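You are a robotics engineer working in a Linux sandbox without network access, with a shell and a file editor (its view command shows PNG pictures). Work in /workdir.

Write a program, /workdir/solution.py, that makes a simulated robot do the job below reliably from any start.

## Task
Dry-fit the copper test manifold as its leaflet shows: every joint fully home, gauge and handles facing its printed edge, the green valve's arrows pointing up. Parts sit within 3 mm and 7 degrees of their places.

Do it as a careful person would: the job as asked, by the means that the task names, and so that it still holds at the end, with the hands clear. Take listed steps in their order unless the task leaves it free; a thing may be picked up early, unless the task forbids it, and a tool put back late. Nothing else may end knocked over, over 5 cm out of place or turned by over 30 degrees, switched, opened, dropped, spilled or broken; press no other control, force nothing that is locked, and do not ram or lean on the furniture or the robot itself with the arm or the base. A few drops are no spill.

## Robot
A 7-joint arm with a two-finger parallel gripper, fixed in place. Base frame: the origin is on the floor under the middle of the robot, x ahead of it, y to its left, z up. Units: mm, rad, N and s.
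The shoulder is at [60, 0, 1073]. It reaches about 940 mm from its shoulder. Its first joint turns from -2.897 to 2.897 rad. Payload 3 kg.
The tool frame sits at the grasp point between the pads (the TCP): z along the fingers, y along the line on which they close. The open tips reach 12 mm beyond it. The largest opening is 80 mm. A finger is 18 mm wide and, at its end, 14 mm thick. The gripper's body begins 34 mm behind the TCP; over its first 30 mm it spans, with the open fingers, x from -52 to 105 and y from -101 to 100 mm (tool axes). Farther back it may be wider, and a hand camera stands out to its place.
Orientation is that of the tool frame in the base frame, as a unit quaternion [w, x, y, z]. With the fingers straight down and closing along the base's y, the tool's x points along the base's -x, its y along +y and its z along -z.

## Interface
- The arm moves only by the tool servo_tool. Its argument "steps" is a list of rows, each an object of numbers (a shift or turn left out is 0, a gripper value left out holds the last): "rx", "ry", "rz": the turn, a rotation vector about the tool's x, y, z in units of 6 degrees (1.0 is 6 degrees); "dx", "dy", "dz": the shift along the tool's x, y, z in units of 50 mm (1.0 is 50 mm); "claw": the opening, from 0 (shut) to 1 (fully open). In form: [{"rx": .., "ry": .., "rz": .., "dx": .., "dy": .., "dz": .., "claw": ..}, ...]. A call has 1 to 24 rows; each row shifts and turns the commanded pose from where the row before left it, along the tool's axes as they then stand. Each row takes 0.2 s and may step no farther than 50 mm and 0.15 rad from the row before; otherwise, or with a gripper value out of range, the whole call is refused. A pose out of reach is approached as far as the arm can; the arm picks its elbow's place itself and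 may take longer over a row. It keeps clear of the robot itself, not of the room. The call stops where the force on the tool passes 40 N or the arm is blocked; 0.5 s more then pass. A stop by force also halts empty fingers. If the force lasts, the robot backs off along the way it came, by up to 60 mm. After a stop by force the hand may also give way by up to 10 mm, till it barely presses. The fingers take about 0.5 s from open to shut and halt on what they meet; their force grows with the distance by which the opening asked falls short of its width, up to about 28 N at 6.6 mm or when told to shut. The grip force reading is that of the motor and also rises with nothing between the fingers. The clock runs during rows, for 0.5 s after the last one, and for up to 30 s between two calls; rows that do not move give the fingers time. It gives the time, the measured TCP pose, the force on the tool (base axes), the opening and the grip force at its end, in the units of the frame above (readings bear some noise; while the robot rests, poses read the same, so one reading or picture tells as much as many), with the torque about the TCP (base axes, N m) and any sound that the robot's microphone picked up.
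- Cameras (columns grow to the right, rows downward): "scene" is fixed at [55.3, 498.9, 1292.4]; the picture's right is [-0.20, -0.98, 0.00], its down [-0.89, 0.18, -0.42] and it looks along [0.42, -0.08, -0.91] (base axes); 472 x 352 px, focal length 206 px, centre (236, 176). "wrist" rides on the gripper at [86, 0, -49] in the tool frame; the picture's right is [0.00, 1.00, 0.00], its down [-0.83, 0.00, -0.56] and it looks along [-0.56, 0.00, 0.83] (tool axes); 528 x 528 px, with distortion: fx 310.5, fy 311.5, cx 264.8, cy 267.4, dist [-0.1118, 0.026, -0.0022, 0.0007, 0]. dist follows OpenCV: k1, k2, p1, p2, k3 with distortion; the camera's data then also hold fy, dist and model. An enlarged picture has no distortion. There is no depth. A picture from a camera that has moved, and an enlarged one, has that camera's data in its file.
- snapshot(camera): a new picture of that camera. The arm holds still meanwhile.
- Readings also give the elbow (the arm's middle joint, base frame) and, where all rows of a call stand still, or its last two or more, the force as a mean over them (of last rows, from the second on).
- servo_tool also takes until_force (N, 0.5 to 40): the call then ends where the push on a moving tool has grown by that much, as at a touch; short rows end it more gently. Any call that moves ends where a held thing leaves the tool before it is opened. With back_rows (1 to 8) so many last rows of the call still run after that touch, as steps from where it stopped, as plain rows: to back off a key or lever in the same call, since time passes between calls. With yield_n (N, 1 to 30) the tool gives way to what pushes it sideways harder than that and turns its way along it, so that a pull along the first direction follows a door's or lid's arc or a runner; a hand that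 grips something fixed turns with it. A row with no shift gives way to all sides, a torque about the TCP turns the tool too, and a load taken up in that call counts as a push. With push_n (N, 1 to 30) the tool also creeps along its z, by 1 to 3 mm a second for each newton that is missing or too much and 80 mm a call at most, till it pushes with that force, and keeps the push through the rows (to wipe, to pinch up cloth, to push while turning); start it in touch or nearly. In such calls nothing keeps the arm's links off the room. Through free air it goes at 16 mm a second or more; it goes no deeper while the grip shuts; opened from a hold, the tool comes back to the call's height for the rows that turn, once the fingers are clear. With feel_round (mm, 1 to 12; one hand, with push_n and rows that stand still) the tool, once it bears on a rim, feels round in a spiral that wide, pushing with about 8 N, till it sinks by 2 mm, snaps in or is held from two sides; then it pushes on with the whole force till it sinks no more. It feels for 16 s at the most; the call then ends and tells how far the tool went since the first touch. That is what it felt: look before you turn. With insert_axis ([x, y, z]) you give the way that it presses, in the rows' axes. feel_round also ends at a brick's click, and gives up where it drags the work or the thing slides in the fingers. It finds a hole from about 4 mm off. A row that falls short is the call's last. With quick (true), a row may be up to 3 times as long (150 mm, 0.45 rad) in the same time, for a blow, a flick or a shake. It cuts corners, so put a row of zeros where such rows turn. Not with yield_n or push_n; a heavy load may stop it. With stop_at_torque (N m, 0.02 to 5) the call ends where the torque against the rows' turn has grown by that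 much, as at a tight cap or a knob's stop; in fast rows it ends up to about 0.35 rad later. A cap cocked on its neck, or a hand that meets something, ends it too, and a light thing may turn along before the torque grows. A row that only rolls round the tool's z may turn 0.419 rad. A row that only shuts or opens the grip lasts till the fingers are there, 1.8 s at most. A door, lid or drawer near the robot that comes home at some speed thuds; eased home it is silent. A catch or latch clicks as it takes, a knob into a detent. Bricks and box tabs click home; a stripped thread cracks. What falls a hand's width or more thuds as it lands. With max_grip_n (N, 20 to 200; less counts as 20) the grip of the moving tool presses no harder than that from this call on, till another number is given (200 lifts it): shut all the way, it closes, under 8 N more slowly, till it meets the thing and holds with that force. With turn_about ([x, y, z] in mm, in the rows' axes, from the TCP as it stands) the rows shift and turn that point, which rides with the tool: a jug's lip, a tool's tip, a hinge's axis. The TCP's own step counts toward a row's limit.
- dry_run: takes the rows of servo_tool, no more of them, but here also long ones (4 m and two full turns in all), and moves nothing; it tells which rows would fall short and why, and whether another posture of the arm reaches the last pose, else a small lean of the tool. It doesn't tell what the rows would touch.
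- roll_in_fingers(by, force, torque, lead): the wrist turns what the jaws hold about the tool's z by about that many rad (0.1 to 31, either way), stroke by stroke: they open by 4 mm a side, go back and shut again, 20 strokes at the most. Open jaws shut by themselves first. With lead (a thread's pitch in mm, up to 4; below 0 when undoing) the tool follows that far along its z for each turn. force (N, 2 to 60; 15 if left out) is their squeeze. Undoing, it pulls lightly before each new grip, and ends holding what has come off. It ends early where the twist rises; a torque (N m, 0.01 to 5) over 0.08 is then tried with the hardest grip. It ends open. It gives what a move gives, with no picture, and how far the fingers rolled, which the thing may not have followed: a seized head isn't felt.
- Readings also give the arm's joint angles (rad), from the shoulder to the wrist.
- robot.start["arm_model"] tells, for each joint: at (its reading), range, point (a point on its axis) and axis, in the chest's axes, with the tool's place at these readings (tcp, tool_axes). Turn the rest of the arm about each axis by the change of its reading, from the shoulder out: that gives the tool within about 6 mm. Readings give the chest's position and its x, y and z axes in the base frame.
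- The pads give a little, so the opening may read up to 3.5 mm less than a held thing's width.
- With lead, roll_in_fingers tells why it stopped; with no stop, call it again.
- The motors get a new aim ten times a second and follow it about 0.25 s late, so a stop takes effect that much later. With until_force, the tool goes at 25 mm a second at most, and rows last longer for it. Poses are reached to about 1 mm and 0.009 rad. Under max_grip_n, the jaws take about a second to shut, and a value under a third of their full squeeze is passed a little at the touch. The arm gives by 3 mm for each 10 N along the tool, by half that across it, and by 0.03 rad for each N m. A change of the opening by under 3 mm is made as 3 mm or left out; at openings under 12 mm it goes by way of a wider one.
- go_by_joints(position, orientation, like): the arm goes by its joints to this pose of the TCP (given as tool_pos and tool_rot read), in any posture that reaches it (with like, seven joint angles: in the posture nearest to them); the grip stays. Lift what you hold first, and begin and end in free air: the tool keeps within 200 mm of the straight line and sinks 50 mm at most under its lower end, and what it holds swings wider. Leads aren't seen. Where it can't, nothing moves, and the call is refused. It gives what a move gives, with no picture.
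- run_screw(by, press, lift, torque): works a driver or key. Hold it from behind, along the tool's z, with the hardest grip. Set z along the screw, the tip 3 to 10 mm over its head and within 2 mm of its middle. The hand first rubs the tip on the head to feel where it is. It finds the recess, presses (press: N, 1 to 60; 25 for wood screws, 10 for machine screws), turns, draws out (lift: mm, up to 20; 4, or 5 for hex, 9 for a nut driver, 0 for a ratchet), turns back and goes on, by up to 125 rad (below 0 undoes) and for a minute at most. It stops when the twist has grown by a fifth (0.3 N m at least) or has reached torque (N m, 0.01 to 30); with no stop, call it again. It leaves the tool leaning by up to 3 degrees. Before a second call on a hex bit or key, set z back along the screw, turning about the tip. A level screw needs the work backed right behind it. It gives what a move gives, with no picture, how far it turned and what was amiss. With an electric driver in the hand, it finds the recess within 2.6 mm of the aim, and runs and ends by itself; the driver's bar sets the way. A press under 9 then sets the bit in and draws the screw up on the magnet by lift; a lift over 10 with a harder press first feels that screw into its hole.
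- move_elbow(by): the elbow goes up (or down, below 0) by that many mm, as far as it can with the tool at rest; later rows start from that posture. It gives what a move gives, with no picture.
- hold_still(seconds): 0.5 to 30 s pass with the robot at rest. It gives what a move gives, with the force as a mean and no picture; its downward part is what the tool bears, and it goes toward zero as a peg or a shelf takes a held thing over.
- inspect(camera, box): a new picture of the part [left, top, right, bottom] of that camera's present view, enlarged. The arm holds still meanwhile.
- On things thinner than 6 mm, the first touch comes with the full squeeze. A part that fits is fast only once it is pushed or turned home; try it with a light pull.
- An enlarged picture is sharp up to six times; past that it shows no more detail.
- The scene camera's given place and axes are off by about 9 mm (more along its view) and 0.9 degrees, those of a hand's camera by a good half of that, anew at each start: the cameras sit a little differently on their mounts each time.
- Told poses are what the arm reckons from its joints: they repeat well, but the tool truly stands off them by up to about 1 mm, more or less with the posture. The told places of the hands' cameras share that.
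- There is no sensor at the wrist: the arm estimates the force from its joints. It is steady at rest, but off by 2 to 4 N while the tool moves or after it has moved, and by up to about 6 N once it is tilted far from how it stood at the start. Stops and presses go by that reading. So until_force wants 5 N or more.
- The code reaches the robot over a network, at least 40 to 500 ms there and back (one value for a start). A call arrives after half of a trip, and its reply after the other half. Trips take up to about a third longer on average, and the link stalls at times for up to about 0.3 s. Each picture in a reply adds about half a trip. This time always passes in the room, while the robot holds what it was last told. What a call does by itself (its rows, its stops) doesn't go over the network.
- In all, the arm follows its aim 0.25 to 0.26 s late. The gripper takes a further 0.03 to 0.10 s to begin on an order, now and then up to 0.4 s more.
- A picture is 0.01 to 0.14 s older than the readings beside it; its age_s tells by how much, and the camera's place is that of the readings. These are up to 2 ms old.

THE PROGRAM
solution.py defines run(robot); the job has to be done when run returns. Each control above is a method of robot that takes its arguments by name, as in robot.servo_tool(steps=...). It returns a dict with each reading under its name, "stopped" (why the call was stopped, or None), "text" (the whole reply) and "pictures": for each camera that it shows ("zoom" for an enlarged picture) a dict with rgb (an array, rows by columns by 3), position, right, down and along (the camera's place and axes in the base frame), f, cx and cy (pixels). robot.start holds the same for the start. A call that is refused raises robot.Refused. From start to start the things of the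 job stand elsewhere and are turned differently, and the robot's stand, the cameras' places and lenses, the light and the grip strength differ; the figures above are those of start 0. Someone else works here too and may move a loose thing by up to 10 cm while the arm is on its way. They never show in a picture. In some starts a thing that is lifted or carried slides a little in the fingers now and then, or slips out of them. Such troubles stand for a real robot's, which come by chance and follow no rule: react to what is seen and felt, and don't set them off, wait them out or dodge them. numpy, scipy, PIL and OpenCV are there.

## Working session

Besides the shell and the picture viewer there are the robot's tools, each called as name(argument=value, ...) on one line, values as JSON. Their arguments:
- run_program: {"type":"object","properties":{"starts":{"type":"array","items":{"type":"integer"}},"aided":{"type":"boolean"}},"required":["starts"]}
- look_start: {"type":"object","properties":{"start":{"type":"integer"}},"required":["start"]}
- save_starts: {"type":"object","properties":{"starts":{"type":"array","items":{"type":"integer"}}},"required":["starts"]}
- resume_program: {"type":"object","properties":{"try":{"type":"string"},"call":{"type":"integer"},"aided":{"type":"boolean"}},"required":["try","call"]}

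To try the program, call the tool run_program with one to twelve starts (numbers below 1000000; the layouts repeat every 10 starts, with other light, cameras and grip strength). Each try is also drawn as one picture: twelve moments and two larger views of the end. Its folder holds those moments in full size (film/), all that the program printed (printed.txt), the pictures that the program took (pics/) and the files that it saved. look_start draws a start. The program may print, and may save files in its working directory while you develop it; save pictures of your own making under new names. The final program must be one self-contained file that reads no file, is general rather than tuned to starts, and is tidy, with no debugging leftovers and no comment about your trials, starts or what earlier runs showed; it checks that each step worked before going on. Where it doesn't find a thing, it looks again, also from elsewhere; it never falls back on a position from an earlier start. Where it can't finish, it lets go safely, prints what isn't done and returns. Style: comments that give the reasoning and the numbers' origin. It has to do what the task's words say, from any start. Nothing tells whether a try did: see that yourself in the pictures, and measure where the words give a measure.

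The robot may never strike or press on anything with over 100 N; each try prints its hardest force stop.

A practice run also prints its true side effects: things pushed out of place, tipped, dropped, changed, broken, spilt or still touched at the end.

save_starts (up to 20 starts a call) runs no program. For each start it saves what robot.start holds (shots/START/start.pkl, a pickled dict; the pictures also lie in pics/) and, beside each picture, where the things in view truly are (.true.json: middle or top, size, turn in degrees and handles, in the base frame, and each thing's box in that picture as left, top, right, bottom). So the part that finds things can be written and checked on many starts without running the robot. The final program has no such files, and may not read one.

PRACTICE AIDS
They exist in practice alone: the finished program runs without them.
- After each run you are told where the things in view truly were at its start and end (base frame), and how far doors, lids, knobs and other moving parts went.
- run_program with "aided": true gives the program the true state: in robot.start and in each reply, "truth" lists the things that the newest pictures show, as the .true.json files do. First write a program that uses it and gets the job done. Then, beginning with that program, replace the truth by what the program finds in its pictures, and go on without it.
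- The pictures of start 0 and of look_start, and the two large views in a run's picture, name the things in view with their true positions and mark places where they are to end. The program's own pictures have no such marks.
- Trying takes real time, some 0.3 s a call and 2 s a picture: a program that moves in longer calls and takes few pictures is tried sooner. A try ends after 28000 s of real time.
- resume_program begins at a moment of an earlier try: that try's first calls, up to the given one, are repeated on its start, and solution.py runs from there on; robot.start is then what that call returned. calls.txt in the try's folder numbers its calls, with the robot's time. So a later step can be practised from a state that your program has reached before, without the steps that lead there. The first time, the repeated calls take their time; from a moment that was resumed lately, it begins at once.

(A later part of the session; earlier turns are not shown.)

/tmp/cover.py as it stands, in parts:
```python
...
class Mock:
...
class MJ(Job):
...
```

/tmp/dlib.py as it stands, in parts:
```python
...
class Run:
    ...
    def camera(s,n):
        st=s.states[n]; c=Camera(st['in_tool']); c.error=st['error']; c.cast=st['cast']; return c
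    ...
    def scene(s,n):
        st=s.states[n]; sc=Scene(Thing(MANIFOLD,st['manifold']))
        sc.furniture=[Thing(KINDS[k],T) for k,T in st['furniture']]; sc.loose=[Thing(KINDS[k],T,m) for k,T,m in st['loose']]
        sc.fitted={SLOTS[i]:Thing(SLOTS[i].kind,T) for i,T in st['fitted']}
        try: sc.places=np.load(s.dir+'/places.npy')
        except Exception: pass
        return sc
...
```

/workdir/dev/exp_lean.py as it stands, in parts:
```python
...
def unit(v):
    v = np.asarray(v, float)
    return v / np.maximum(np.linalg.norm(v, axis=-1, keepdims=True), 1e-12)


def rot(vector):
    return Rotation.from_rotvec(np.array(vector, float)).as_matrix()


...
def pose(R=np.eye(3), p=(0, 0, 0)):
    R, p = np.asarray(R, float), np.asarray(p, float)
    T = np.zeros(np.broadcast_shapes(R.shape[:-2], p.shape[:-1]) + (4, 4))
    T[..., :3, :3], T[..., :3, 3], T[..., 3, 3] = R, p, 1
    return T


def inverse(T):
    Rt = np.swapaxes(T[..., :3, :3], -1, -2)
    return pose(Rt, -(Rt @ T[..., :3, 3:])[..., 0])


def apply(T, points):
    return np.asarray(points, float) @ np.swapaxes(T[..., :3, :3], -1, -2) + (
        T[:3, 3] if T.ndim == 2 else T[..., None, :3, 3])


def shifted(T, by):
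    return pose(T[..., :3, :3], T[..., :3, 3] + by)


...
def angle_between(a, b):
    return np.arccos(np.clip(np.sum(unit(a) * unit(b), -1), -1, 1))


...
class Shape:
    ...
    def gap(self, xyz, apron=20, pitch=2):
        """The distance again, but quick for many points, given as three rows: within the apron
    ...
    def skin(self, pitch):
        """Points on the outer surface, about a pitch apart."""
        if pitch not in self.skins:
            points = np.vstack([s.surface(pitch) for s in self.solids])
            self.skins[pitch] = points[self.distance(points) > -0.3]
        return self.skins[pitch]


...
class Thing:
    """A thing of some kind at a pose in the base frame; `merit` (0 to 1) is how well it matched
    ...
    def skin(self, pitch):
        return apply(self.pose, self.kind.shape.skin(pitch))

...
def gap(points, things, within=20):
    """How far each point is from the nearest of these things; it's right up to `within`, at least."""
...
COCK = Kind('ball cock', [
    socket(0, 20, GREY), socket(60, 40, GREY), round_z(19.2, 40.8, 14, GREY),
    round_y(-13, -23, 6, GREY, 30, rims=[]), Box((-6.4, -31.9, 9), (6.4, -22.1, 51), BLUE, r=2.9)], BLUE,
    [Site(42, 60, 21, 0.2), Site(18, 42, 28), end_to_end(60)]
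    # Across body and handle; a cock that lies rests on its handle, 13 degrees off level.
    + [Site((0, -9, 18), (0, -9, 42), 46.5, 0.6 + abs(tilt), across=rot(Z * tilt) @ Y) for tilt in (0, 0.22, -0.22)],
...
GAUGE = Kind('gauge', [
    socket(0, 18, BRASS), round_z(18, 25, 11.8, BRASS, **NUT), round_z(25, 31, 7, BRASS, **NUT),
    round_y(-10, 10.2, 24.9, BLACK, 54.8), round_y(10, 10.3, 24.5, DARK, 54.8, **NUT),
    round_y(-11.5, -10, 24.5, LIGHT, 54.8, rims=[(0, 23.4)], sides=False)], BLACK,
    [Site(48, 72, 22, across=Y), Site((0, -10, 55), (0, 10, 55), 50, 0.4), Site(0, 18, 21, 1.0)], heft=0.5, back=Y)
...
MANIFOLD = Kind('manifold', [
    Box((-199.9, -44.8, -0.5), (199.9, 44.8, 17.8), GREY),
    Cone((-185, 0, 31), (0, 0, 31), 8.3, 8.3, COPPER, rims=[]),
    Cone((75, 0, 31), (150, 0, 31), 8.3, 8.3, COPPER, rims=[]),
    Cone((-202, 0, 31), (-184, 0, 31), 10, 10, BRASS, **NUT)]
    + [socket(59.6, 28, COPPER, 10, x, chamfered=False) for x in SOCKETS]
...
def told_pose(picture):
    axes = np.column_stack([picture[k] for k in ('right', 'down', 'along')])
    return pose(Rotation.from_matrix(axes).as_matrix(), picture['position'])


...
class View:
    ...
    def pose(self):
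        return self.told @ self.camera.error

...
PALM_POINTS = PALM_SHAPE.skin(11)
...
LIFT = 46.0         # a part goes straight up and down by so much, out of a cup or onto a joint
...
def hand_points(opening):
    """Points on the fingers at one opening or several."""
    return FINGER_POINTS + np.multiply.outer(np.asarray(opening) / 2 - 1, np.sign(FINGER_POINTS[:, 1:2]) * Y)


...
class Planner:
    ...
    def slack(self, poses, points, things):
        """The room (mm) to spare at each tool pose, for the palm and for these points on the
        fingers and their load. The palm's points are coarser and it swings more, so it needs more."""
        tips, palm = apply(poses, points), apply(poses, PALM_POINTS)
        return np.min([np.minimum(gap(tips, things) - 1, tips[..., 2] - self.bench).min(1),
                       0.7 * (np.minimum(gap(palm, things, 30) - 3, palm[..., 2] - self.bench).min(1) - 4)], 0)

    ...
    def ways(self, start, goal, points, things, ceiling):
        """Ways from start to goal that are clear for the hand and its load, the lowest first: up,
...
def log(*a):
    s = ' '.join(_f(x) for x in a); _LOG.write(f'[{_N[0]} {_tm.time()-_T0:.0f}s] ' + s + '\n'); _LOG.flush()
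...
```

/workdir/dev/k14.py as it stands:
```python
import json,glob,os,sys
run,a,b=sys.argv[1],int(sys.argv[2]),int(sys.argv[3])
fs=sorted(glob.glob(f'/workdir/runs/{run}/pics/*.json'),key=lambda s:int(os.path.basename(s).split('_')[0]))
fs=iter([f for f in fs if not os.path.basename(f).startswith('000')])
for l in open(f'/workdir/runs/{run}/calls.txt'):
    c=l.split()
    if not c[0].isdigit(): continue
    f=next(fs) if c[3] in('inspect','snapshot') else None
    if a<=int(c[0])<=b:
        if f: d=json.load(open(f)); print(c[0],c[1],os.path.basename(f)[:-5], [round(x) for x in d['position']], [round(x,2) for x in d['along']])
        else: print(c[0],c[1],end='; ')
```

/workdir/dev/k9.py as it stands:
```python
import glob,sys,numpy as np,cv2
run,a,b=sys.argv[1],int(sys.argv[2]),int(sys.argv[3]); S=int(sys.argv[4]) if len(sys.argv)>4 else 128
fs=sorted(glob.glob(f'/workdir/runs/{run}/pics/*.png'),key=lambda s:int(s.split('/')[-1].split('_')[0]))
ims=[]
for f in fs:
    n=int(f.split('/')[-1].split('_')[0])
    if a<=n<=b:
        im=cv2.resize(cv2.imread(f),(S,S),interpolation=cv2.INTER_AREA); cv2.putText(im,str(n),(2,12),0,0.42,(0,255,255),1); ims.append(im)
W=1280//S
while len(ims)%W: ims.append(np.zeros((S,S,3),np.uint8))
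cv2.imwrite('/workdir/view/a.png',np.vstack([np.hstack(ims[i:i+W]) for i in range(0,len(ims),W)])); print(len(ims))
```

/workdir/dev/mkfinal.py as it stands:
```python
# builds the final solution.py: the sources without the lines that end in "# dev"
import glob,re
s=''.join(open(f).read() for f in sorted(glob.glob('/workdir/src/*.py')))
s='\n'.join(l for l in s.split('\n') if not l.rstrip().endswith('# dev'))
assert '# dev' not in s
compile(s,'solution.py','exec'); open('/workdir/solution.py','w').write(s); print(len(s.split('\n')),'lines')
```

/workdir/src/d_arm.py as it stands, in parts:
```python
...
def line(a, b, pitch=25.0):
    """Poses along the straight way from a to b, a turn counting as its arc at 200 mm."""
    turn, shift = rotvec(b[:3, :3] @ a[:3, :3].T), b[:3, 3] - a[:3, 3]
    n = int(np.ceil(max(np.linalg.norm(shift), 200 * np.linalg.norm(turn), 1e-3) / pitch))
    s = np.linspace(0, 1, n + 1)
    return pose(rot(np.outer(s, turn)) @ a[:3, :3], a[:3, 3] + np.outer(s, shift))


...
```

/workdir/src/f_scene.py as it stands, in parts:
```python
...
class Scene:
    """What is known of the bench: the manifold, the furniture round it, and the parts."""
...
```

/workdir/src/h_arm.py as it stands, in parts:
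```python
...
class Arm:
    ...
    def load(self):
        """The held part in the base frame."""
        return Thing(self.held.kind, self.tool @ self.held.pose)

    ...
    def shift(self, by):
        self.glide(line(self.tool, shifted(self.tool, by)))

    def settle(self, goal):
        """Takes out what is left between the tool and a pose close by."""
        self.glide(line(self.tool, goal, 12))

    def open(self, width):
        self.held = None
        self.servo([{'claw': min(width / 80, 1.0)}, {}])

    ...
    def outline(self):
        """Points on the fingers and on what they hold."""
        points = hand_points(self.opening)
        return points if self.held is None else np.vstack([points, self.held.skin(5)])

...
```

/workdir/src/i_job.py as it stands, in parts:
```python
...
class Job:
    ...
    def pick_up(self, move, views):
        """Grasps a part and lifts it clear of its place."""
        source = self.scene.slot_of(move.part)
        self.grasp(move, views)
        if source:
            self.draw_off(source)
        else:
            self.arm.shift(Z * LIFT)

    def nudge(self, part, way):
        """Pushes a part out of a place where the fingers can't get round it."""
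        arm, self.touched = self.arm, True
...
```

View /workdir/view/a.png

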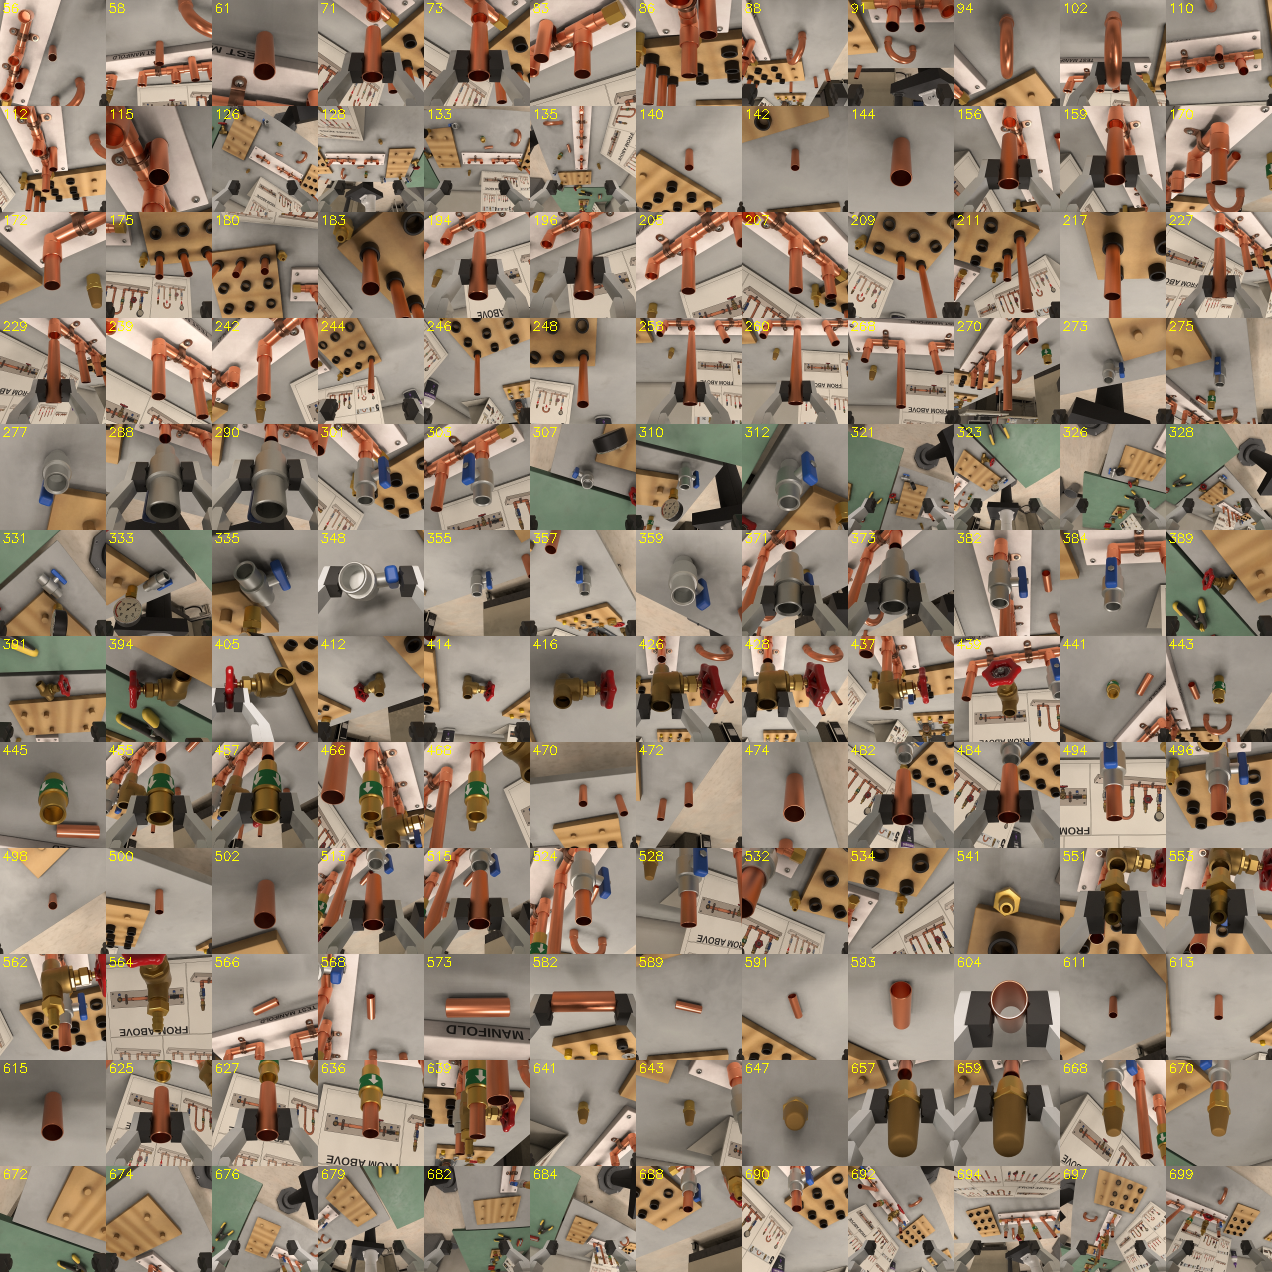

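View /workdir/runs/076_start8564/film.png

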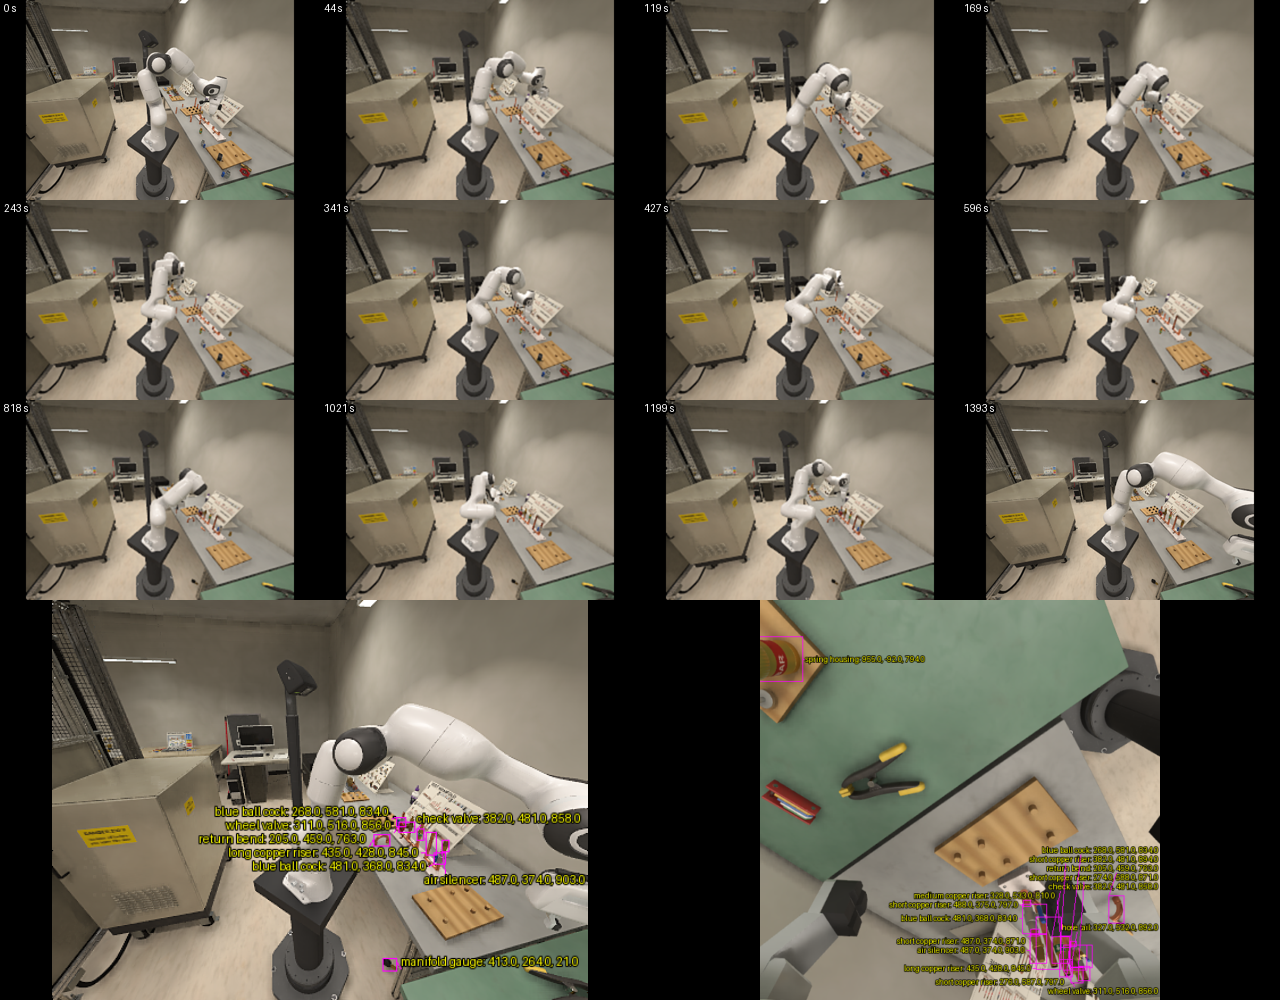

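```bash
cd /workdir && python dev/k14.py 076_start8564 290 316; python dev/k9.py 076_start8564 323 355 320; grep -n "GAUGE = " -A14 src/b_models.py; grep -n "COCK = " -A16 src/b_models.py; grep -n "^def gap" -A16 src/*.py
```

```text
290 556.4 328_wrist [573, -200, 1087] [-0.04, 0.57, -0.82]
291 564.2; 292 564.3 331_zoom [533, -38, 968] [-0.03, 0.33, -0.94]
293 567.8; 294 567.9 333_zoom [714, 61, 890] [-0.78, -0.08, -0.62]
295 572.6; 296 572.7 335_zoom [597, -74, 825] [-0.4, 0.73, -0.56]
297 574.0; 298 575.4; 299 577.3; 300 578.9; 301 579.9; 302 582.2; 303 587.6; 304 593.0; 305 593.7; 306 595.7; 307 596.5; 308 596.5 348_zoom [-112, 670, 918] [0.47, 0.29, -0.83]
309 598.5; 310 600.8; 311 602.0; 312 603.8; 313 605.0; 314 609.2; 315 609.3 355_zoom [88, 722, 911] [-0.77, -0.17, -0.61]
316 612.9; 8
147:GAUGE = Kind('gauge', [
148-    socket(0, 18, BRASS), round_z(18, 25, 11.8, BRASS, **NUT), round_z(25, 31, 7, BRASS, **NUT),
149-    round_y(-10, 10.2, 24.9, BLACK, 54.8), round_y(10, 10.3, 24.5, DARK, 54.8, **NUT),
150-    round_y(-11.5, -10, 24.5, LIGHT, 54.8, rims=[(0, 23.4)], sides=False)], BLACK,
151-    [Site(48, 72, 22, across=Y), Site((0, -10, 55), (0, 10, 55), 50, 0.4), Site(0, 18, 21, 1.0)], heft=0.5, back=Y)
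152-BEND = Kind('return bend', [
153-    Tube(arch(np.linspace(0, 180, 48)), 8.25, COPPER),
154-    *(round_z(0, 17.3, 10.1, COPPER, x, rims=[(0.02, 10.1), (1, 10.1), (0, 8.1)], bore=8.1)
155-      for x in (-37.5, 37.5))], COPPER,
156-    [Site(arch(t - 12), arch(t + 12), 16.5, cost) for t, cost in ((90, 0), (50, 0.8), (15, 1.0))]
157-    + [Site((37.5, 0, 0), (37.5, 0, 19), 20, 1.0)], twin=Z, droop=0.05)
158-
159-# The manifold's frame lies on the bench under the middle socket: x runs from the capped end,
160-# and the printed edge is at -y.
161-SOCKETS = (-150.0, -75.0, 0.0, 75.0, 150.0)
119:COCK = Kind('ball cock', [
120-    socket(0, 20, GREY), socket(60, 40, GREY), round_z(19.2, 40.8, 14, GREY),
121-    round_y(-13, -23, 6, GREY, 30, rims=[]), Box((-6.4, -31.9, 9), (6.4, -22.1, 51), BLUE, r=2.9)], BLUE,
122-    [Site(42, 60, 21, 0.2), Site(18, 42, 28), end_to_end(60)]
123-    # Across body and handle; a cock that lies rests on its handle, 13 degrees off level.
124-    + [Site((0, -9, 18), (0, -9, 42), 46.5, 0.6 + abs(tilt), across=rot(Z * tilt) @ Y) for tilt in (0, 0.22, -0.22)],
125-    twin=Y, heft=0.5)
126-WHEEL = Kind('wheel valve', [
127-    socket(0, 20, BRASS, 10.2, chamfered=False), socket(56, 36, BRASS, 10.2, chamfered=False),
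128-    round_y(12, 8, 10, BRASS, 28, **NUT), round_y(8, -13, 14, BRASS, 28, rims=[]),
129-    round_y(-13, -21.4, 14.6, BRASS, 28, rims=[]), round_y(-21, -24.5, 13, BRASS, 28, **NUT),
130-    round_y(-24, -30, 8.4, BRASS, 28, rims=[]), round_y(-30, -41, 9.7, BRASS, 28, **NUT),
131-    round_y(-41, -47, 3.5, BRASS, 28, **NUT), round_y(-46.5, -51, 6.6, RED, 28, rims=[(0, 6.6)]),
132-    round_y(-51.5, -57.5, 18, ANY, 28, **NUT), Tube(handwheel(), 4.4, RED)], RED,
133-    [Site(44, 56, 21), Site((0, 6, 28), (0, -20, 28), 28.5, 0.2), end_to_end(56)]
134-    + [Site(*handwheel()[[i - 5, i + 5]], 9, 1.2, across=Y) for i in range(0, 84, 7)], twin=Y, heft=1.0, slouch=0.05)
135-CHECK = Kind('check valve', [
src/b_models.py:81:def gap(points, things, within=20):
src/b_models.py-82-    """How far each point is from the nearest of these things; it's right up to `within`, at least."""
src/b_models.py-83-    xyz = np.ascontiguousarray(points.reshape(-1, 3).T, np.float32)
src/b_models.py-84-    least, low, high = np.full(xyz.shape[1], np.inf, np.float32), xyz.min(1), xyz.max(1)
src/b_models.py-85-    for thing in things:
src/b_models.py-86-        if np.linalg.norm(np.clip(thing.centre, low, high) - thing.centre) < thing.kind.shape.reach + within:
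src/b_models.py-87-            into = np.float32(inverse(thing.pose))
src/b_models.py-88-            np.minimum(least, thing.kind.shape.gap(into[:3, :3] @ xyz + into[:3, 3:]), out=least)
src/b_models.py-89-    return least.reshape(points.shape[:-1])
src/b_models.py-90-
src/b_models.py-91-
src/b_models.py-92-def end_to_end(length):
src/b_models.py-93-    """The last resort for a part that lies tight along something."""
src/b_models.py-94-    return Site((-7, 0, length / 2), (7, 0, length / 2), length, 2.5, across=Z)
src/b_models.py-95-
src/b_models.py-96-
src/b_models.py-97-def riser(name, length):
```

View /workdir/view/a.png

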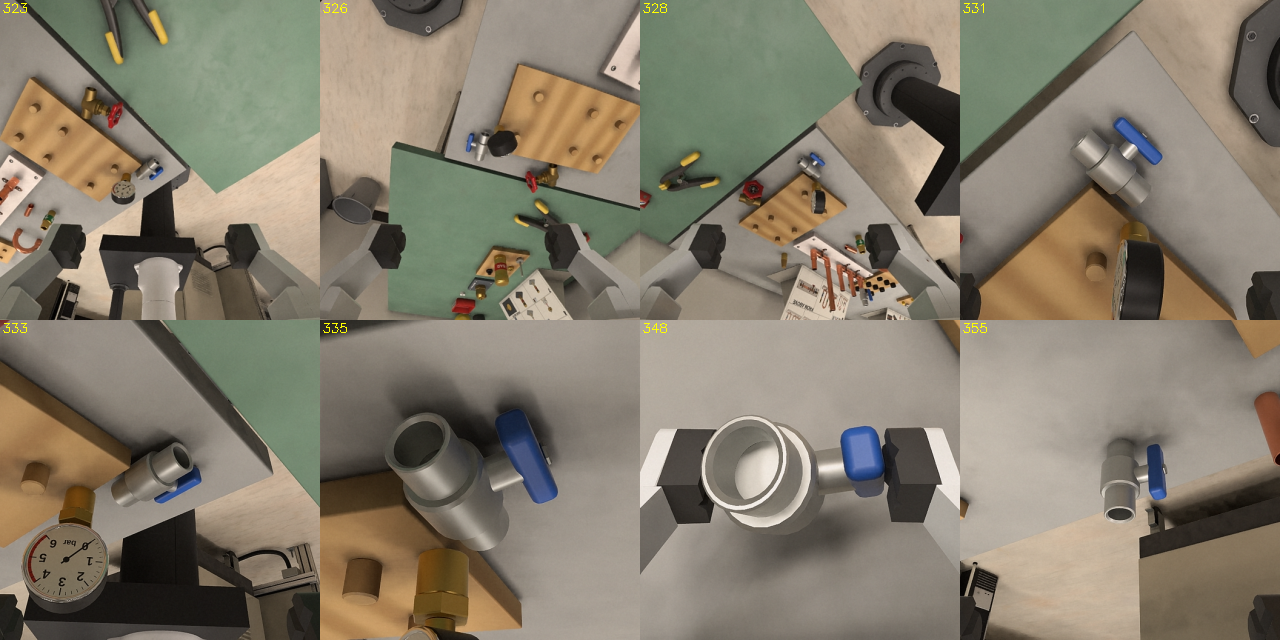

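```bash
cd /workdir && export OMP_NUM_THREADS=1 OPENBLAS_NUM_THREADS=1 && cat > dev/m8.py <<'EOF'
from cover import *
def toolat(n):
    j=json.load(open(f'/workdir/runs/076_start8564/pics/{n}_wrist.json' if n<330 else f'/workdir/runs/076_start8564/pics/{n}_zoom.json')); return j
j=toolat(335); print({k:v for k,v in j.items()})
lens=pickle.load(open('/workdir/shots/14/start.pkl','rb')); rb=Mock(lens); job=MJ(rb); arm=job.arm; pl=job.planner; pl.bench=729.5; arm.ceiling=pl.bench+340
def tool(n): return told_pose(toolat(n))@inverse(arm.camera.in_tool)
A=tool(335); B=tool(348); print(A,B)
g=[]
for t in (86,-4):
    R=rot(Z*np.radians(t))@GAUGE.standing; sk=GAUGE.shape.skin(3)@R.T; c=(sk.min(0)+sk.max(0))/2
    g.append(Thing(GAUGE,pose(R,np.array([510,99,788])-c),0.8))
G=A@pose(p=70*Z); print('grasp',G[:3,3],'lean',np.degrees(angle_between(G[:3,2],-Z)))
for gg in g:
    print('approach',pl.slack(line(A,G,10),hand_points(62),[gg]).round(1), 'palm',[gap(apply(T,PALM_POINTS),[gg],60).min().round(1) for T in line(A,G,10)])
    L=shifted(G,46*Z); print('lift',[gap(apply(T,PALM_POINTS),[gg],60).min().round(1) for T in line(G,L,10)])
    for k,legs in zip(range(3),pl.ways(L,B,hand_points(46),[gg],arm.ceiling+60)):
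        print([ (len(l),l[-1][:3,3].round()) for l in legs])
        for l in legs:
            fine=np.concatenate([line(a,b,5)[:-1] for a,b in zip(l,l[1:])] or [l])[:50]
            print('   ',[int(gap(apply(T,np.vstack([PALM_POINTS,hand_points(46)])),[gg],60).min().clip(-99,99)) for T in fine])
EOF
cd dev && python m8.py
```

```text
{'position': [597.1, -74.5, 824.8], 'right': [-0.8692, -0.4939, -0.0261], 'down': [-0.2936, 0.473, 0.8307], 'along': [-0.3979, 0.7297, -0.5561], 'f': 804.3, 'cx': 250.0, 'cy': 214.2, 'age_s': 0.029}
[[  0.47  -0.87  -0.16 548.71]
 [ -0.8   -0.49   0.34  10.69]
 [ -0.37  -0.03  -0.93 811.79]
 [  0.     0.     0.     1.  ]] [[   0.32    0.53    0.78 -101.25]
 [   0.2    -0.85    0.49  675.84]
 [   0.92    0.     -0.38  820.34]
 [   0.      0.      0.      1.  ]]
grasp [537.17  34.24 746.89] lean 22.00229052646302
approach [22.1 17.1 13.5 10.8  9.6  9.3  9.1  5.8  1.8] palm [np.float32(38.6), np.float32(31.4), np.float32(26.2), np.float32(22.4), np.float32(20.7), np.float32(20.3), np.float32(20.1), np.float32(15.3), np.float32(10.8)]
lift [np.float32(10.8), np.float32(12.5), np.float32(16.1), np.float32(20.1), np.float32(20.1), np.float32(22.8)]
[(2, array([537.,  34., 793.])), (5, array([537.,  34., 874.])), (50, array([-101.,  676.,  874.])), (4, array([-101.,  676.,  820.])), (2, array([-101.,  676.,  820.]))]
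    [22]
    [22, 23, 25, 27, 27, 27, 29, 32, 32, 32, 32, 32, 32, 32, 32, 32, 32, 32, 32, 34]
    [37, 37, 35, 34, 33, 32, 31, 31, 31, 31, 31, 31, 31, 31, 31, 31, 31, 31, 31, 32, 32, 32, 32, 32, 32, 32, 32, 32, 32, 32, 32, 33, 33, 33, 33, 36, 40, 44, 49, 53, 55, 56, 61, 65, 66, 69, 74, 78, 79, 80]
    [99, 99, 99, 99, 99, 99, 99, 99, 99, 99, 99, 99]
    [99]
[(2, array([537.,  34., 793.])), (6, array([537.,  34., 902.])), (50, array([-101.,  676.,  902.])), (5, array([-101.,  676.,  820.])), (2, array([-101.,  676.,  820.]))]
    [22]
    [22, 23, 25, 27, 27, 27, 31, 32, 32, 32, 32, 32, 32, 32, 32, 32, 32, 32, 34, 37, 40, 42, 47, 51, 54]
    [58, 58, 58, 58, 58, 58, 59, 59, 59, 59, 59, 59, 59, 59, 59, 59, 59, 59, 59, 60, 60, 60, 60, 60, 60, 60, 60, 60, 60, 60, 60, 61, 61, 61, 61, 61, 61, 61, 61, 61, 61, 62, 67, 71, 75, 80, 99, 99, 99, 99]
    [99, 99, 99, 99, 99, 99, 99, 99, 99, 99, 99, 99, 99, 99, 99, 99, 99, 99, 99, 99]
    [99]
[(2, array([537.,  34., 793.])), (7, array([537.,  34., 930.])), (50, array([-101.,  676.,  930.])), (6, array([-101.,  676.,  820.])), (2, array([-101.,  676.,  820.]))]
    [22]
    [22, 23, 25, 27, 27, 27, 32, 32, 32, 32, 32, 32, 32, 32, 32, 32, 32, 34, 37, 39, 42, 47, 51, 55, 59, 63, 99, 99, 99, 99]
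    [99, 99, 99, 99, 99, 99, 99, 99, 99, 99, 99, 99, 99, 99, 99, 99, 99, 99, 99, 99, 99, 99, 99, 99, 99, 99, 99, 99, 99, 99, 99, 99, 99, 99, 99, 99, 99, 99, 99, 99, 99, 99, 99, 99, 99, 99, 99, 99, 99, 99]
    [99, 99, 99, 99, 99, 99, 99, 99, 99, 99, 99, 99, 99, 99, 99, 99, 99, 99, 99, 99, 99, 99, 99, 99, 99]
    [99]
approach [24.5 19.5 14.6 12.6 10.6 10.8 10.7  8.4  1.8] palm [np.float32(42.0), np.float32(34.9), np.float32(27.9), np.float32(25.0), np.float32(22.2), np.float32(22.5), np.float32(22.3), np.float32(19.0), np.float32(14.8)]
lift [np.float32(14.8), np.float32(16.2), np.float32(18.9), np.float32(22.4), np.float32(22.4), np.float32(23.5)]
[(2, array([537.,  34., 793.])), (5, array([537.,  34., 874.])), (50, array([-101.,  676.,  874.])), (4, array([-101.,  676.,  820.])), (2, array([-101.,  676.,  820.]))]
    [23]
    [23, 24, 24, 24, 24, 24, 24, 24, 24, 24, 24, 24, 24, 24, 24, 24, 24, 26, 29, 31]
    [34, 33, 32, 32, 32, 32, 32, 32, 32, 31, 31, 31, 31, 31, 31, 31, 31, 31, 31, 32, 32, 32, 32, 32, 32, 32, 32, 32, 32, 32, 32, 33, 35, 39, 43, 48, 52, 55, 55, 60, 64, 66, 68, 72, 76, 77, 78, 78, 79, 80]
    [99, 99, 99, 99, 99, 99, 99, 99, 99, 99, 99, 99]
    [99]
[(2, array([537.,  34., 793.])), (6, array([537.,  34., 902.])), (50, array([-101.,  676.,  902.])), (5, array([-101.,  676.,  820.])), (2, array([-101.,  676.,  820.]))]
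    [23]
    [23, 24, 24, 24, 24, 24, 24, 24, 24, 24, 24, 24, 24, 24, 24, 24, 27, 30, 33, 35, 38, 42, 47, 51, 55]
    [60, 60, 59, 59, 58, 58, 59, 59, 59, 59, 59, 59, 59, 59, 59, 59, 59, 59, 59, 60, 60, 60, 60, 60, 60, 60, 60, 60, 60, 60, 60, 61, 61, 61, 61, 61, 61, 61, 62, 66, 70, 75, 79, 83, 84, 87, 91, 99, 99, 99]
    [99, 99, 99, 99, 99, 99, 99, 99, 99, 99, 99, 99, 99, 99, 99, 99, 99, 99, 99, 99]
    [99]
[(2, array([537.,  34., 793.])), (7, array([537.,  34., 930.])), (50, array([-101.,  676.,  930.])), (6, array([-101.,  676.,  820.])), (2, array([-101.,  676.,  820.]))]
    [23]
    [23, 24, 24, 24, 24, 24, 24, 24, 24, 24, 24, 24, 24, 24, 24, 26, 29, 32, 35, 38, 42, 47, 51, 56, 60, 65, 99, 99, 99, 99]
    [99, 99, 99, 99, 99, 99, 99, 99, 99, 99, 99, 99, 99, 99, 99, 99, 99, 99, 99, 99, 99, 99, 99, 99, 99, 99, 99, 99, 99, 99, 99, 99, 99, 99, 99, 99, 99, 99, 99, 99, 99, 99, 99, 99, 99, 99, 99, 99, 99, 99]
    [99, 99, 99, 99, 99, 99, 99, 99, 99, 99, 99, 99, 99, 99, 99, 99, 99, 99, 99, 99, 99, 99, 99, 99, 99]
    [99]
```

```bash
cd /workdir && export OMP_NUM_THREADS=1 OPENBLAS_NUM_THREADS=1 && python - <<'EOF'
p='src/i_job.py'; s=open(p).read()
def rep(old,new):
    global s
    assert s.count(old)==1,old
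    s=s.replace(old,new)
rep('''        else:
            self.arm.shift(Z * LIFT)

''','''        else:
            self.lift()

    def lift(self):
        """Lifts a loose load. If it would graze a part that hangs over it, as the gauge's dial or
        the handwheel may, it's first drawn aside, as little as will do."""
        arm, things, ring = self.arm, self.things(), rot(np.outer(np.arange(12) * np.pi / 6, Z))[..., 0]
        parts, skin = [*self.scene.loose, *self.scene.fitted.values()], arm.held.skin(3)
        for aside in (np.zeros(3), *(8 * ring), *(15 * ring), *(25 * ring)):
            corner = shifted(arm.tool, aside + 5 * Z)
            first, column = line(arm.tool, corner, 5), line(corner, shifted(corner, 3 * LIFT * Z), 6)
            room = gap(apply(np.concatenate([first[:1], column]), skin), parts).min(1)
            log('  lift', aside, room[0], room.min()) if room.min() < 7 and not aside.any() else 0  # dev
            if room.min() > min(room[0] - 1, 7):
                slack = self.planner.slack(np.concatenate([first, column[:8]]), arm.outline(), things)
                if not aside.any():
                    break
                if slack.min() > min(slack[0], 2) - 1.5:
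                    log('  lift aside', aside, room.min(), slack.min())  # dev
                    arm.settle(corner)
                    break
        arm.shift(Z * LIFT)

''')
open(p,'w').write(s)
EOF
cat >> dev/m8.py <<'EOF'
print('---- lift')
sc=job.scene=Scene(Thing(MANIFOLD,pose(rot(Z*np.radians(-45)),(381.8,480.8,729.5)))); sc.loose=[g[0]]
ax=unit(np.cross(Z,G[:3,1])); ax*=np.sign(ax[1])
for along in (18,30,42):
  for sgn in (1,-1):
    y=sgn*G[:3,1]; R=np.column_stack([np.cross(y,ax),y,ax]); T=pose(R,G[:3,3]-R@(0,-9,60-along))
    class A_: pass
    moves=[]
    a=A_(); a.tool=G; a.held=Thing(COCK,inverse(G)@T); a.outline=lambda a=a:np.vstack([hand_points(46),a.held.skin(5)]); a.settle=lambda T:moves.append((T-G)[:3,3]); a.shift=lambda v:moves.append(v)
    job.arm=a; t=time.time(); print(along,sgn,Thing(COCK,T).centre); job.lift(); print('  ->',moves,round(time.time()-t,2))
EOF
cd dev && python m8.py | sed -n '/---- lift/,$p'
```

```text
---- lift
18 1 [543.06  23.78 746.89]
  -> [array([ 0.,  0., 46.])] 0.0
18 -1 [543.15  23.83 746.89]
  -> [array([ 0.,  0., 46.])] 0.0
30 1 [537.13  34.21 746.89]
  -> [array([ 0.,  0., 46.])] 0.0
30 -1 [537.21  34.26 746.89]
  -> [array([ 0.,  0., 46.])] 0.0
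42 1 [531.19  44.64 746.89]
  -> [array([-4.  , -6.93,  5.  ]), array([ 0.,  0., 46.])] 0.01
42 -1 [531.27  44.69 746.89]
  -> [array([ 0., -8.,  5.]), array([ 0.,  0., 46.])] 0.01
```

```bash
cd /workdir && python - <<'EOF'
p='src/i_job.py'; s=open(p).read()
a=s.index("            log('  lift', aside"); b=s.index("        arm.shift(Z * LIFT)\n\n    def nudge")
s=s[:a]+'''            if room.min() < min(room[0] - 1, 7):
                continue
            if not aside.any():
                break
            slack = self.planner.slack(np.concatenate([first, column[:8]]), arm.outline(), things)
            if slack.min() > min(slack[0], 2) - 1.5:
                log('  lift aside', aside, room.min(), slack.min())  # dev
                arm.settle(corner)
                break
'''+s[b:]
open(p,'w').write(s)
EOF
(cd dev && OMP_NUM_THREADS=1 python m8.py | sed -n '/---- lift/,$p' | grep -e '->'); python dev/mkfinal.py && python dev/lint.py; cp solution.py dev/bak/final_077.py; rm -rf dev/bak/src_077; cp -r src dev/bak/src_077; diff dev/bak/final_076.py solution.py
```

```text
  -> [array([ 0.,  0., 46.])] 0.0
  -> [array([ 0.,  0., 46.])] 0.0
  -> [array([ 0.,  0., 46.])] 0.0
  -> [array([ 0.,  0., 46.])] 0.0
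  -> [array([-4.  , -6.93,  5.  ]), array([ 0.,  0., 46.])] 0.01
  -> [array([ 0., -8.,  5.]), array([ 0.,  0., 46.])] 0.01
2835 lines
long lines []
unused def run
[]
2399c2399,2418
<             self.arm.shift(Z * LIFT)
---
>             self.lift()
> 
>     def lift(self):
>         """Lifts a loose load. If it would graze a part that hangs over it, as the gauge's dial or
>         the handwheel may, it's first drawn aside, as little as will do."""
>         arm, things, ring = self.arm, self.things(), rot(np.outer(np.arange(12) * np.pi / 6, Z))[..., 0]
>         parts, skin = [*self.scene.loose, *self.scene.fitted.values()], arm.held.skin(3)
>         for aside in (np.zeros(3), *(8 * ring), *(15 * ring), *(25 * ring)):
>             corner = shifted(arm.tool, aside + 5 * Z)
>             first, column = line(arm.tool, corner, 5), line(corner, shifted(corner, 3 * LIFT * Z), 6)
>             room = gap(apply(np.concatenate([first[:1], column]), skin), parts).min(1)
>             if room.min() < min(room[0] - 1, 7):
>                 continue
>             if not aside.any():
>                 break
>             slack = self.planner.slack(np.concatenate([first, column[:8]]), arm.outline(), things)
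>             if slack.min() > min(slack[0], 2) - 1.5:
>                 arm.settle(corner)
>                 break
>         arm.shift(Z * LIFT)
```

run_program(starts=[8565,8566,8567,8568,8569])

```text
start 8565: the program ran to its end; ended at 1360 s after 782 calls; force stops 0; side effects: none; picture: runs/077_start8565/film.png
truly, at the start (base frame, mm): blue ball cock middle [602.0, 275.0, 778.0], turned -134.0 degrees; short copper riser middle [388.0, 598.0, 755.0], turned 110.0 degrees; manifold gauge middle [720.0, 318.0, 770.0], turned 11.0 degrees; medium copper riser middle [274.0, 648.0, 785.0], turned -38.0 degrees; wheel valve middle [395.0, 295.0, 757.0], turned 106.0 degrees; hose tail middle [243.0, 795.0, 755.0], turned 21.0 degrees; medium copper riser middle [231.0, 682.0, 785.0], turned -38.0 degrees; check valve middle [484.0, 262.0, 759.0], turned 81.0 degrees; short copper riser middle [105.0, 702.0, 738.0], turned -129.0 degrees; return bend middle [355.0, 472.0, 782.0], turned -55.0 degrees; long copper riser middle [188.0, 716.0, 821.0], turned -38.0 degrees; blue ball cock middle [296.0, 261.0, 760.0], turned 27.0 degrees; short copper riser middle [298.0, 394.0, 755.0], turned -158.0 degrees; air silencer middle [550.0, 314.0, 774.0], turned -137.0 degrees; fittings board middle [605.0, 165.0, 747.0], turned -39.0 degrees
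truly, at the end (base frame, mm): short copper riser middle [522.0, 339.0, 871.0], turned 103.0 degrees; blue ball cock middle [305.0, 545.0, 834.0], turned -44.0 degrees; short copper riser middle [311.0, 551.0, 797.0], turned -163.0 degrees; manifold gauge middle [310.0, 551.0, 918.0], turned -45.0 degrees; medium copper riser middle [364.0, 498.0, 810.0], turned 53.0 degrees; wheel valve middle [346.0, 481.0, 856.0], turned -46.0 degrees; hose tail middle [362.0, 497.0, 892.0], turned -175.0 degrees; medium copper riser middle [417.0, 445.0, 809.0], turned -16.0 degrees; check valve middle [417.0, 445.0, 858.0], turned 56.0 degrees; short copper riser middle [417.0, 445.0, 894.0], turned -152.0 degrees; return bend middle [444.0, 419.0, 934.0], turned 135.0 degrees; long copper riser middle [470.0, 392.0, 845.0], turned -45.0 degrees; short copper riser middle [310.0, 551.0, 871.0], turned 119.0 degrees; blue ball cock middle [516.0, 333.0, 834.0], turned -45.0 degrees; short copper riser middle [523.0, 339.0, 797.0], turned -175.0 degrees; air silencer middle [521.0, 339.0, 903.0], turned -90.0 degrees
The manifold is dry-fitted and checked.

start 8566: the program ran to its end; ended at 1002 s after 572 calls; force stops 1, the hardest at 40 N; side effects: none; picture: runs/077_start8566/film.png
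truly, at the start (base frame, mm): blue ball cock middle [199.0, 365.0, 760.0], turned -72.0 degrees; manifold gauge middle [604.0, 222.0, 788.0], turned 69.0 degrees; medium copper riser middle [231.0, 749.0, 785.0], turned -51.0 degrees; wheel valve middle [538.0, 59.0, 757.0], turned -14.0 degrees; hose tail middle [-12.0, 797.0, 755.0], turned -52.0 degrees; medium copper riser middle [196.0, 792.0, 785.0], turned -51.0 degrees; check valve middle [269.0, 273.0, 759.0], turned -120.0 degrees; short copper riser middle [280.0, 383.0, 755.0], turned 26.0 degrees; return bend middle [45.0, 568.0, 763.0], turned -163.0 degrees; long copper riser middle [162.0, 835.0, 821.0], turned -51.0 degrees; short copper riser middle [93.0, 665.0, 773.0], turned -176.0 degrees; blue ball cock middle [408.0, 284.0, 760.0], turned -23.0 degrees; short copper riser middle [114.0, 829.0, 773.0], turned 0.0 degrees; air silencer middle [320.0, 345.0, 755.0], turned -72.0 degrees; manifold leaflet middle [502.0, 741.0, 863.0], turned -47.0 degrees; fittings board middle [530.0, 247.0, 747.0], turned -45.0 degrees
truly, at the end (base frame, mm): short copper riser middle [452.0, 409.0, 871.0], turned -117.0 degrees; blue ball cock middle [446.0, 403.0, 834.0], turned -44.0 degrees; short copper riser middle [240.0, 622.0, 871.0], turned 84.0 degrees; manifold gauge middle [240.0, 621.0, 918.0], turned -45.0 degrees; medium copper riser middle [293.0, 569.0, 810.0], turned -96.0 degrees; wheel valve middle [276.0, 551.0, 856.0], turned -44.0 degrees; hose tail middle [291.0, 567.0, 892.0], turned 120.0 degrees; medium copper riser middle [346.0, 516.0, 809.0], turned -7.0 degrees; check valve middle [346.0, 516.0, 858.0], turned 7.0 degrees; short copper riser middle [240.0, 622.0, 797.0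], turned -72.0 degrees; return bend middle [373.0, 490.0, 934.0], turned -45.0 degrees; long copper riser middle [400.0, 463.0, 845.0], turned -110.0 degrees; short copper riser middle [452.0, 410.0, 797.0], turned 96.0 degrees; blue ball cock middle [234.0, 616.0, 834.0], turned -45.0 degrees; short copper riser middle [346.0, 516.0, 894.0], turned -78.0 degrees; air silencer middle [451.0, 409.0, 903.0], turned 83.0 degrees
Set back: the fingers did not close on the ball cock as planned.
The manifold is dry-fitted and checked.

start 8567: the program ran to its end; ended at 1149 s after 644 calls; force stops 0; side effects: none; picture: runs/077_start8567/film.png
truly, at the start (base frame, mm): short copper riser middle [536.0, 628.0, 755.0], turned -76.0 degrees; blue ball cock middle [567.0, 28.0, 760.0], turned 8.0 degrees; short copper riser middle [435.0, 545.0, 755.0], turned 12.0 degrees; manifold gauge middle [506.0, -66.0, 788.0], turned 91.0 degrees; medium copper riser middle [695.0, 480.0, 785.0], turned -90.0 degrees; wheel valve middle [745.0, 55.0, 757.0], turned 13.0 degrees; hose tail middle [545.0, 426.0, 755.0], turned 143.0 degrees; medium copper riser middle [695.0, 535.0, 785.0], turned -90.0 degrees; check valve middle [721.0, 154.0, 759.0], turned -31.0 degrees; short copper riser middle [676.0, 324.0, 774.0], turned 37.0 degrees; return bend middle [447.0, 308.0, 763.0], turned 167.0 degrees; long copper riser middle [695.0, 590.0, 821.0], turned -90.0 degrees; short copper riser middle [628.0, 314.0, 774.0], turned 178.0 degrees; blue ball cock middle [428.0, 144.0, 760.0], turned 72.0 degrees; short copper riser middle [749.0, 547.0, 755.0], turned 165.0 degrees
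truly, at the end (base frame, mm): short copper riser middle [660.0, 220.0, 894.0], turned 72.0 degrees; blue ball cock middle [651.0, 370.0, 834.0], turned -90.0 degrees; short copper riser middle [659.0, 70.0, 871.0], turned -32.0 degrees; manifold gauge middle [659.0, 370.0, 918.0], turned -91.0 degrees; medium copper riser middle [660.0, 295.0, 810.0], turned -18.0 degrees; wheel valve middle [635.0, 295.0, 856.0], turned -90.0 degrees; hose tail middle [657.0, 295.0, 892.0], turned 43.0 degrees; medium copper riser middle [660.0, 220.0, 809.0], turned -38.0 degrees; check valve middle [660.0, 220.0, 858.0], turned 91.0 degrees; short copper riser middle [660.0, 70.0, 797.0], turned -120.0 degrees; return bend middle [660.0, 182.0, 934.0], turned -90.0 degrees; long copper riser middle [660.0, 145.0, 845.0], turned -153.0 degrees; short copper riser middle [660.0, 370.0, 797.0], turned -96.0 degrees; blue ball cock middle [651.0, 70.0, 834.0], turned -90.0 degrees; short copper riser middle [659.0, 370.0, 871.0], turned -30.0 degrees; air silencer middle [659.0, 70.0, 903.0], turned 119.0 degrees
Set back: the short riser seems to have been moved.
Set back: the silencer is not where it was seen.
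The manifold is dry-fitted and checked.

start 8568: the program ran to its end; ended at 1160 s after 635 calls; force stops 0; side effects: none; picture: runs/077_start8568/film.png
truly, at the start (base frame, mm): short copper riser middle [742.0, 381.0, 755.0], turned -142.0 degrees; blue ball cock middle [538.0, -258.0, 778.0], turned 99.0 degrees; short copper riser middle [704.0, 348.0, 755.0], turned -133.0 degrees; manifold gauge middle [499.0, -32.0, 770.0], turned -155.0 degrees; medium copper riser middle [645.0, 380.0, 785.0], turned -90.0 degrees; wheel valve middle [697.0, -159.0, 775.0], turned -83.0 degrees; hose tail middle [410.0, 201.0, 755.0], turned -166.0 degrees; medium copper riser middle [645.0, 435.0, 785.0], turned -90.0 degrees; check valve middle [631.0, -320.0, 743.0], turned -152.0 degrees; short copper riser middle [375.0, 286.0, 755.0], turned 49.0 degrees; return bend middle [456.0, 272.0, 763.0], turned -137.0 degrees; long copper riser middle [645.0, 490.0, 821.0], turned -90.0 degrees; blue ball cock middle [364.0, -154.0, 760.0], turned 48.0 degrees; short copper riser middle [528.0, 549.0, 738.0], turned 0.0 degrees; air silencer middle [435.0, -332.0, 755.0], turned 5.0 degrees; pipe board middle [550.0, 435.0, 747.0], turned -90.0 degrees
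truly, at the end (base frame, mm): short copper riser middle [610.0, -30.0, 797.0], turned 39.0 degrees; blue ball cock middle [601.0, 270.0, 834.0], turned -90.0 degrees; short copper riser middle [610.0, 270.0, 797.0], turned -118.0 degrees; manifold gauge middle [609.0, 270.0, 918.0], turned -91.0 degrees; medium copper riser middle [609.0, 195.0, 810.0], turned -174.0 degrees; wheel valve middle [585.0, 195.0, 856.0], turned -90.0 degrees; hose tail middle [607.0, 195.0, 892.0], turned -127.0 degrees; medium copper riser middle [610.0, 120.0, 809.0], turned -131.0 degrees; check valve middle [610.0, 120.0, 858.0], turned -149.0 degrees; short copper riser middle [609.0, -30.0, 871.0], turned 92.0 degrees; return bend middle [610.0, 83.0, 934.0], turned -90.0 degrees; long copper riser middle [610.0, 45.0, 845.0], turned -143.0 degrees; short copper riser middle [609.0, 270.0, 871.0], turned -17.0 degrees; blue ball cock middle [601.0, -30.0, 834.0], turned -91.0 degrees; short copper riser middle [610.0, 120.0, 894.0], turned -105.0 degrees; air silencer middle [609.0, -30.0, 903.0], turned -105.0 degrees
The manifold is dry-fitted and checked.

start 8569: the program ran to its end; ended at 1229 s after 595 calls; force stops 0; side effects: none; picture: runs/077_start8569/film.png
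truly, at the start (base frame, mm): short copper riser middle [534.0, 316.0, 774.0], turned 162.0 degrees; blue ball cock middle [390.0, 45.0, 760.0], turned -158.0 degrees; short copper riser middle [403.0, 177.0, 755.0], turned -33.0 degrees; manifold gauge middle [602.0, -24.0, 789.0], turned 124.0 degrees; medium copper riser middle [577.0, 360.0, 785.0], turned -82.0 degrees; wheel valve middle [319.0, -121.0, 757.0], turned 157.0 degrees; hose tail middle [341.0, 358.0, 755.0], turned 13.0 degrees; medium copper riser middle [569.0, 414.0, 785.0], turned -82.0 degrees; check valve middle [469.0, -26.0, 759.0], turned -2.0 degrees; short copper riser middle [313.0, 401.0, 755.0], turned -2.0 degrees; return bend middle [471.0, 587.0, 763.0], turned 149.0 degrees; long copper riser middle [561.0, 469.0, 821.0], turned -82.0 degrees; short copper riser middle [527.0, 32.0, 774.0], turned 89.0 degrees; blue ball cock middle [478.0, -330.0, 760.0], turned 95.0 degrees; short copper riser middle [591.0, 551.0, 755.0], turned -118.0 degrees; air silencer middle [685.0, 73.0, 755.0], turned -89.0 degrees
truly, at the end (base frame, mm): short copper riser middle [560.0, 270.0, 797.0], turned 75.0 degrees; blue ball cock middle [551.0, 270.0, 834.0], turned -90.0 degrees; short copper riser middle [559.0, 270.0, 871.0], turned -134.0 degrees; manifold gauge middle [559.0, 270.0, 918.0], turned -90.0 degrees; medium copper riser middle [559.0, 195.0, 810.0], turned -142.0 degrees; wheel valve middle [535.0, 195.0, 856.0], turned -90.0 degrees; hose tail middle [557.0, 195.0, 892.0], turned -91.0 degrees; medium copper riser middle [560.0, 120.0, 809.0], turned -130.0 degrees; check valve middle [560.0, 120.0, 858.0], turned -95.0 degrees; short copper riser middle [559.0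, -30.0, 871.0], turned -37.0 degrees; return bend middle [560.0, 82.0, 934.0], turned 90.0 degrees; long copper riser middle [560.0, 45.0, 845.0], turned 103.0 degrees; short copper riser middle [560.0, -30.0, 797.0], turned -174.0 degrees; blue ball cock middle [551.0, -30.0, 834.0], turned -89.0 degrees; short copper riser middle [560.0, 120.0, 894.0], turned 109.0 degrees; air silencer middle [559.0, -30.0, 903.0], turned -106.0 degrees
The manifold is dry-fitted and checked.
```

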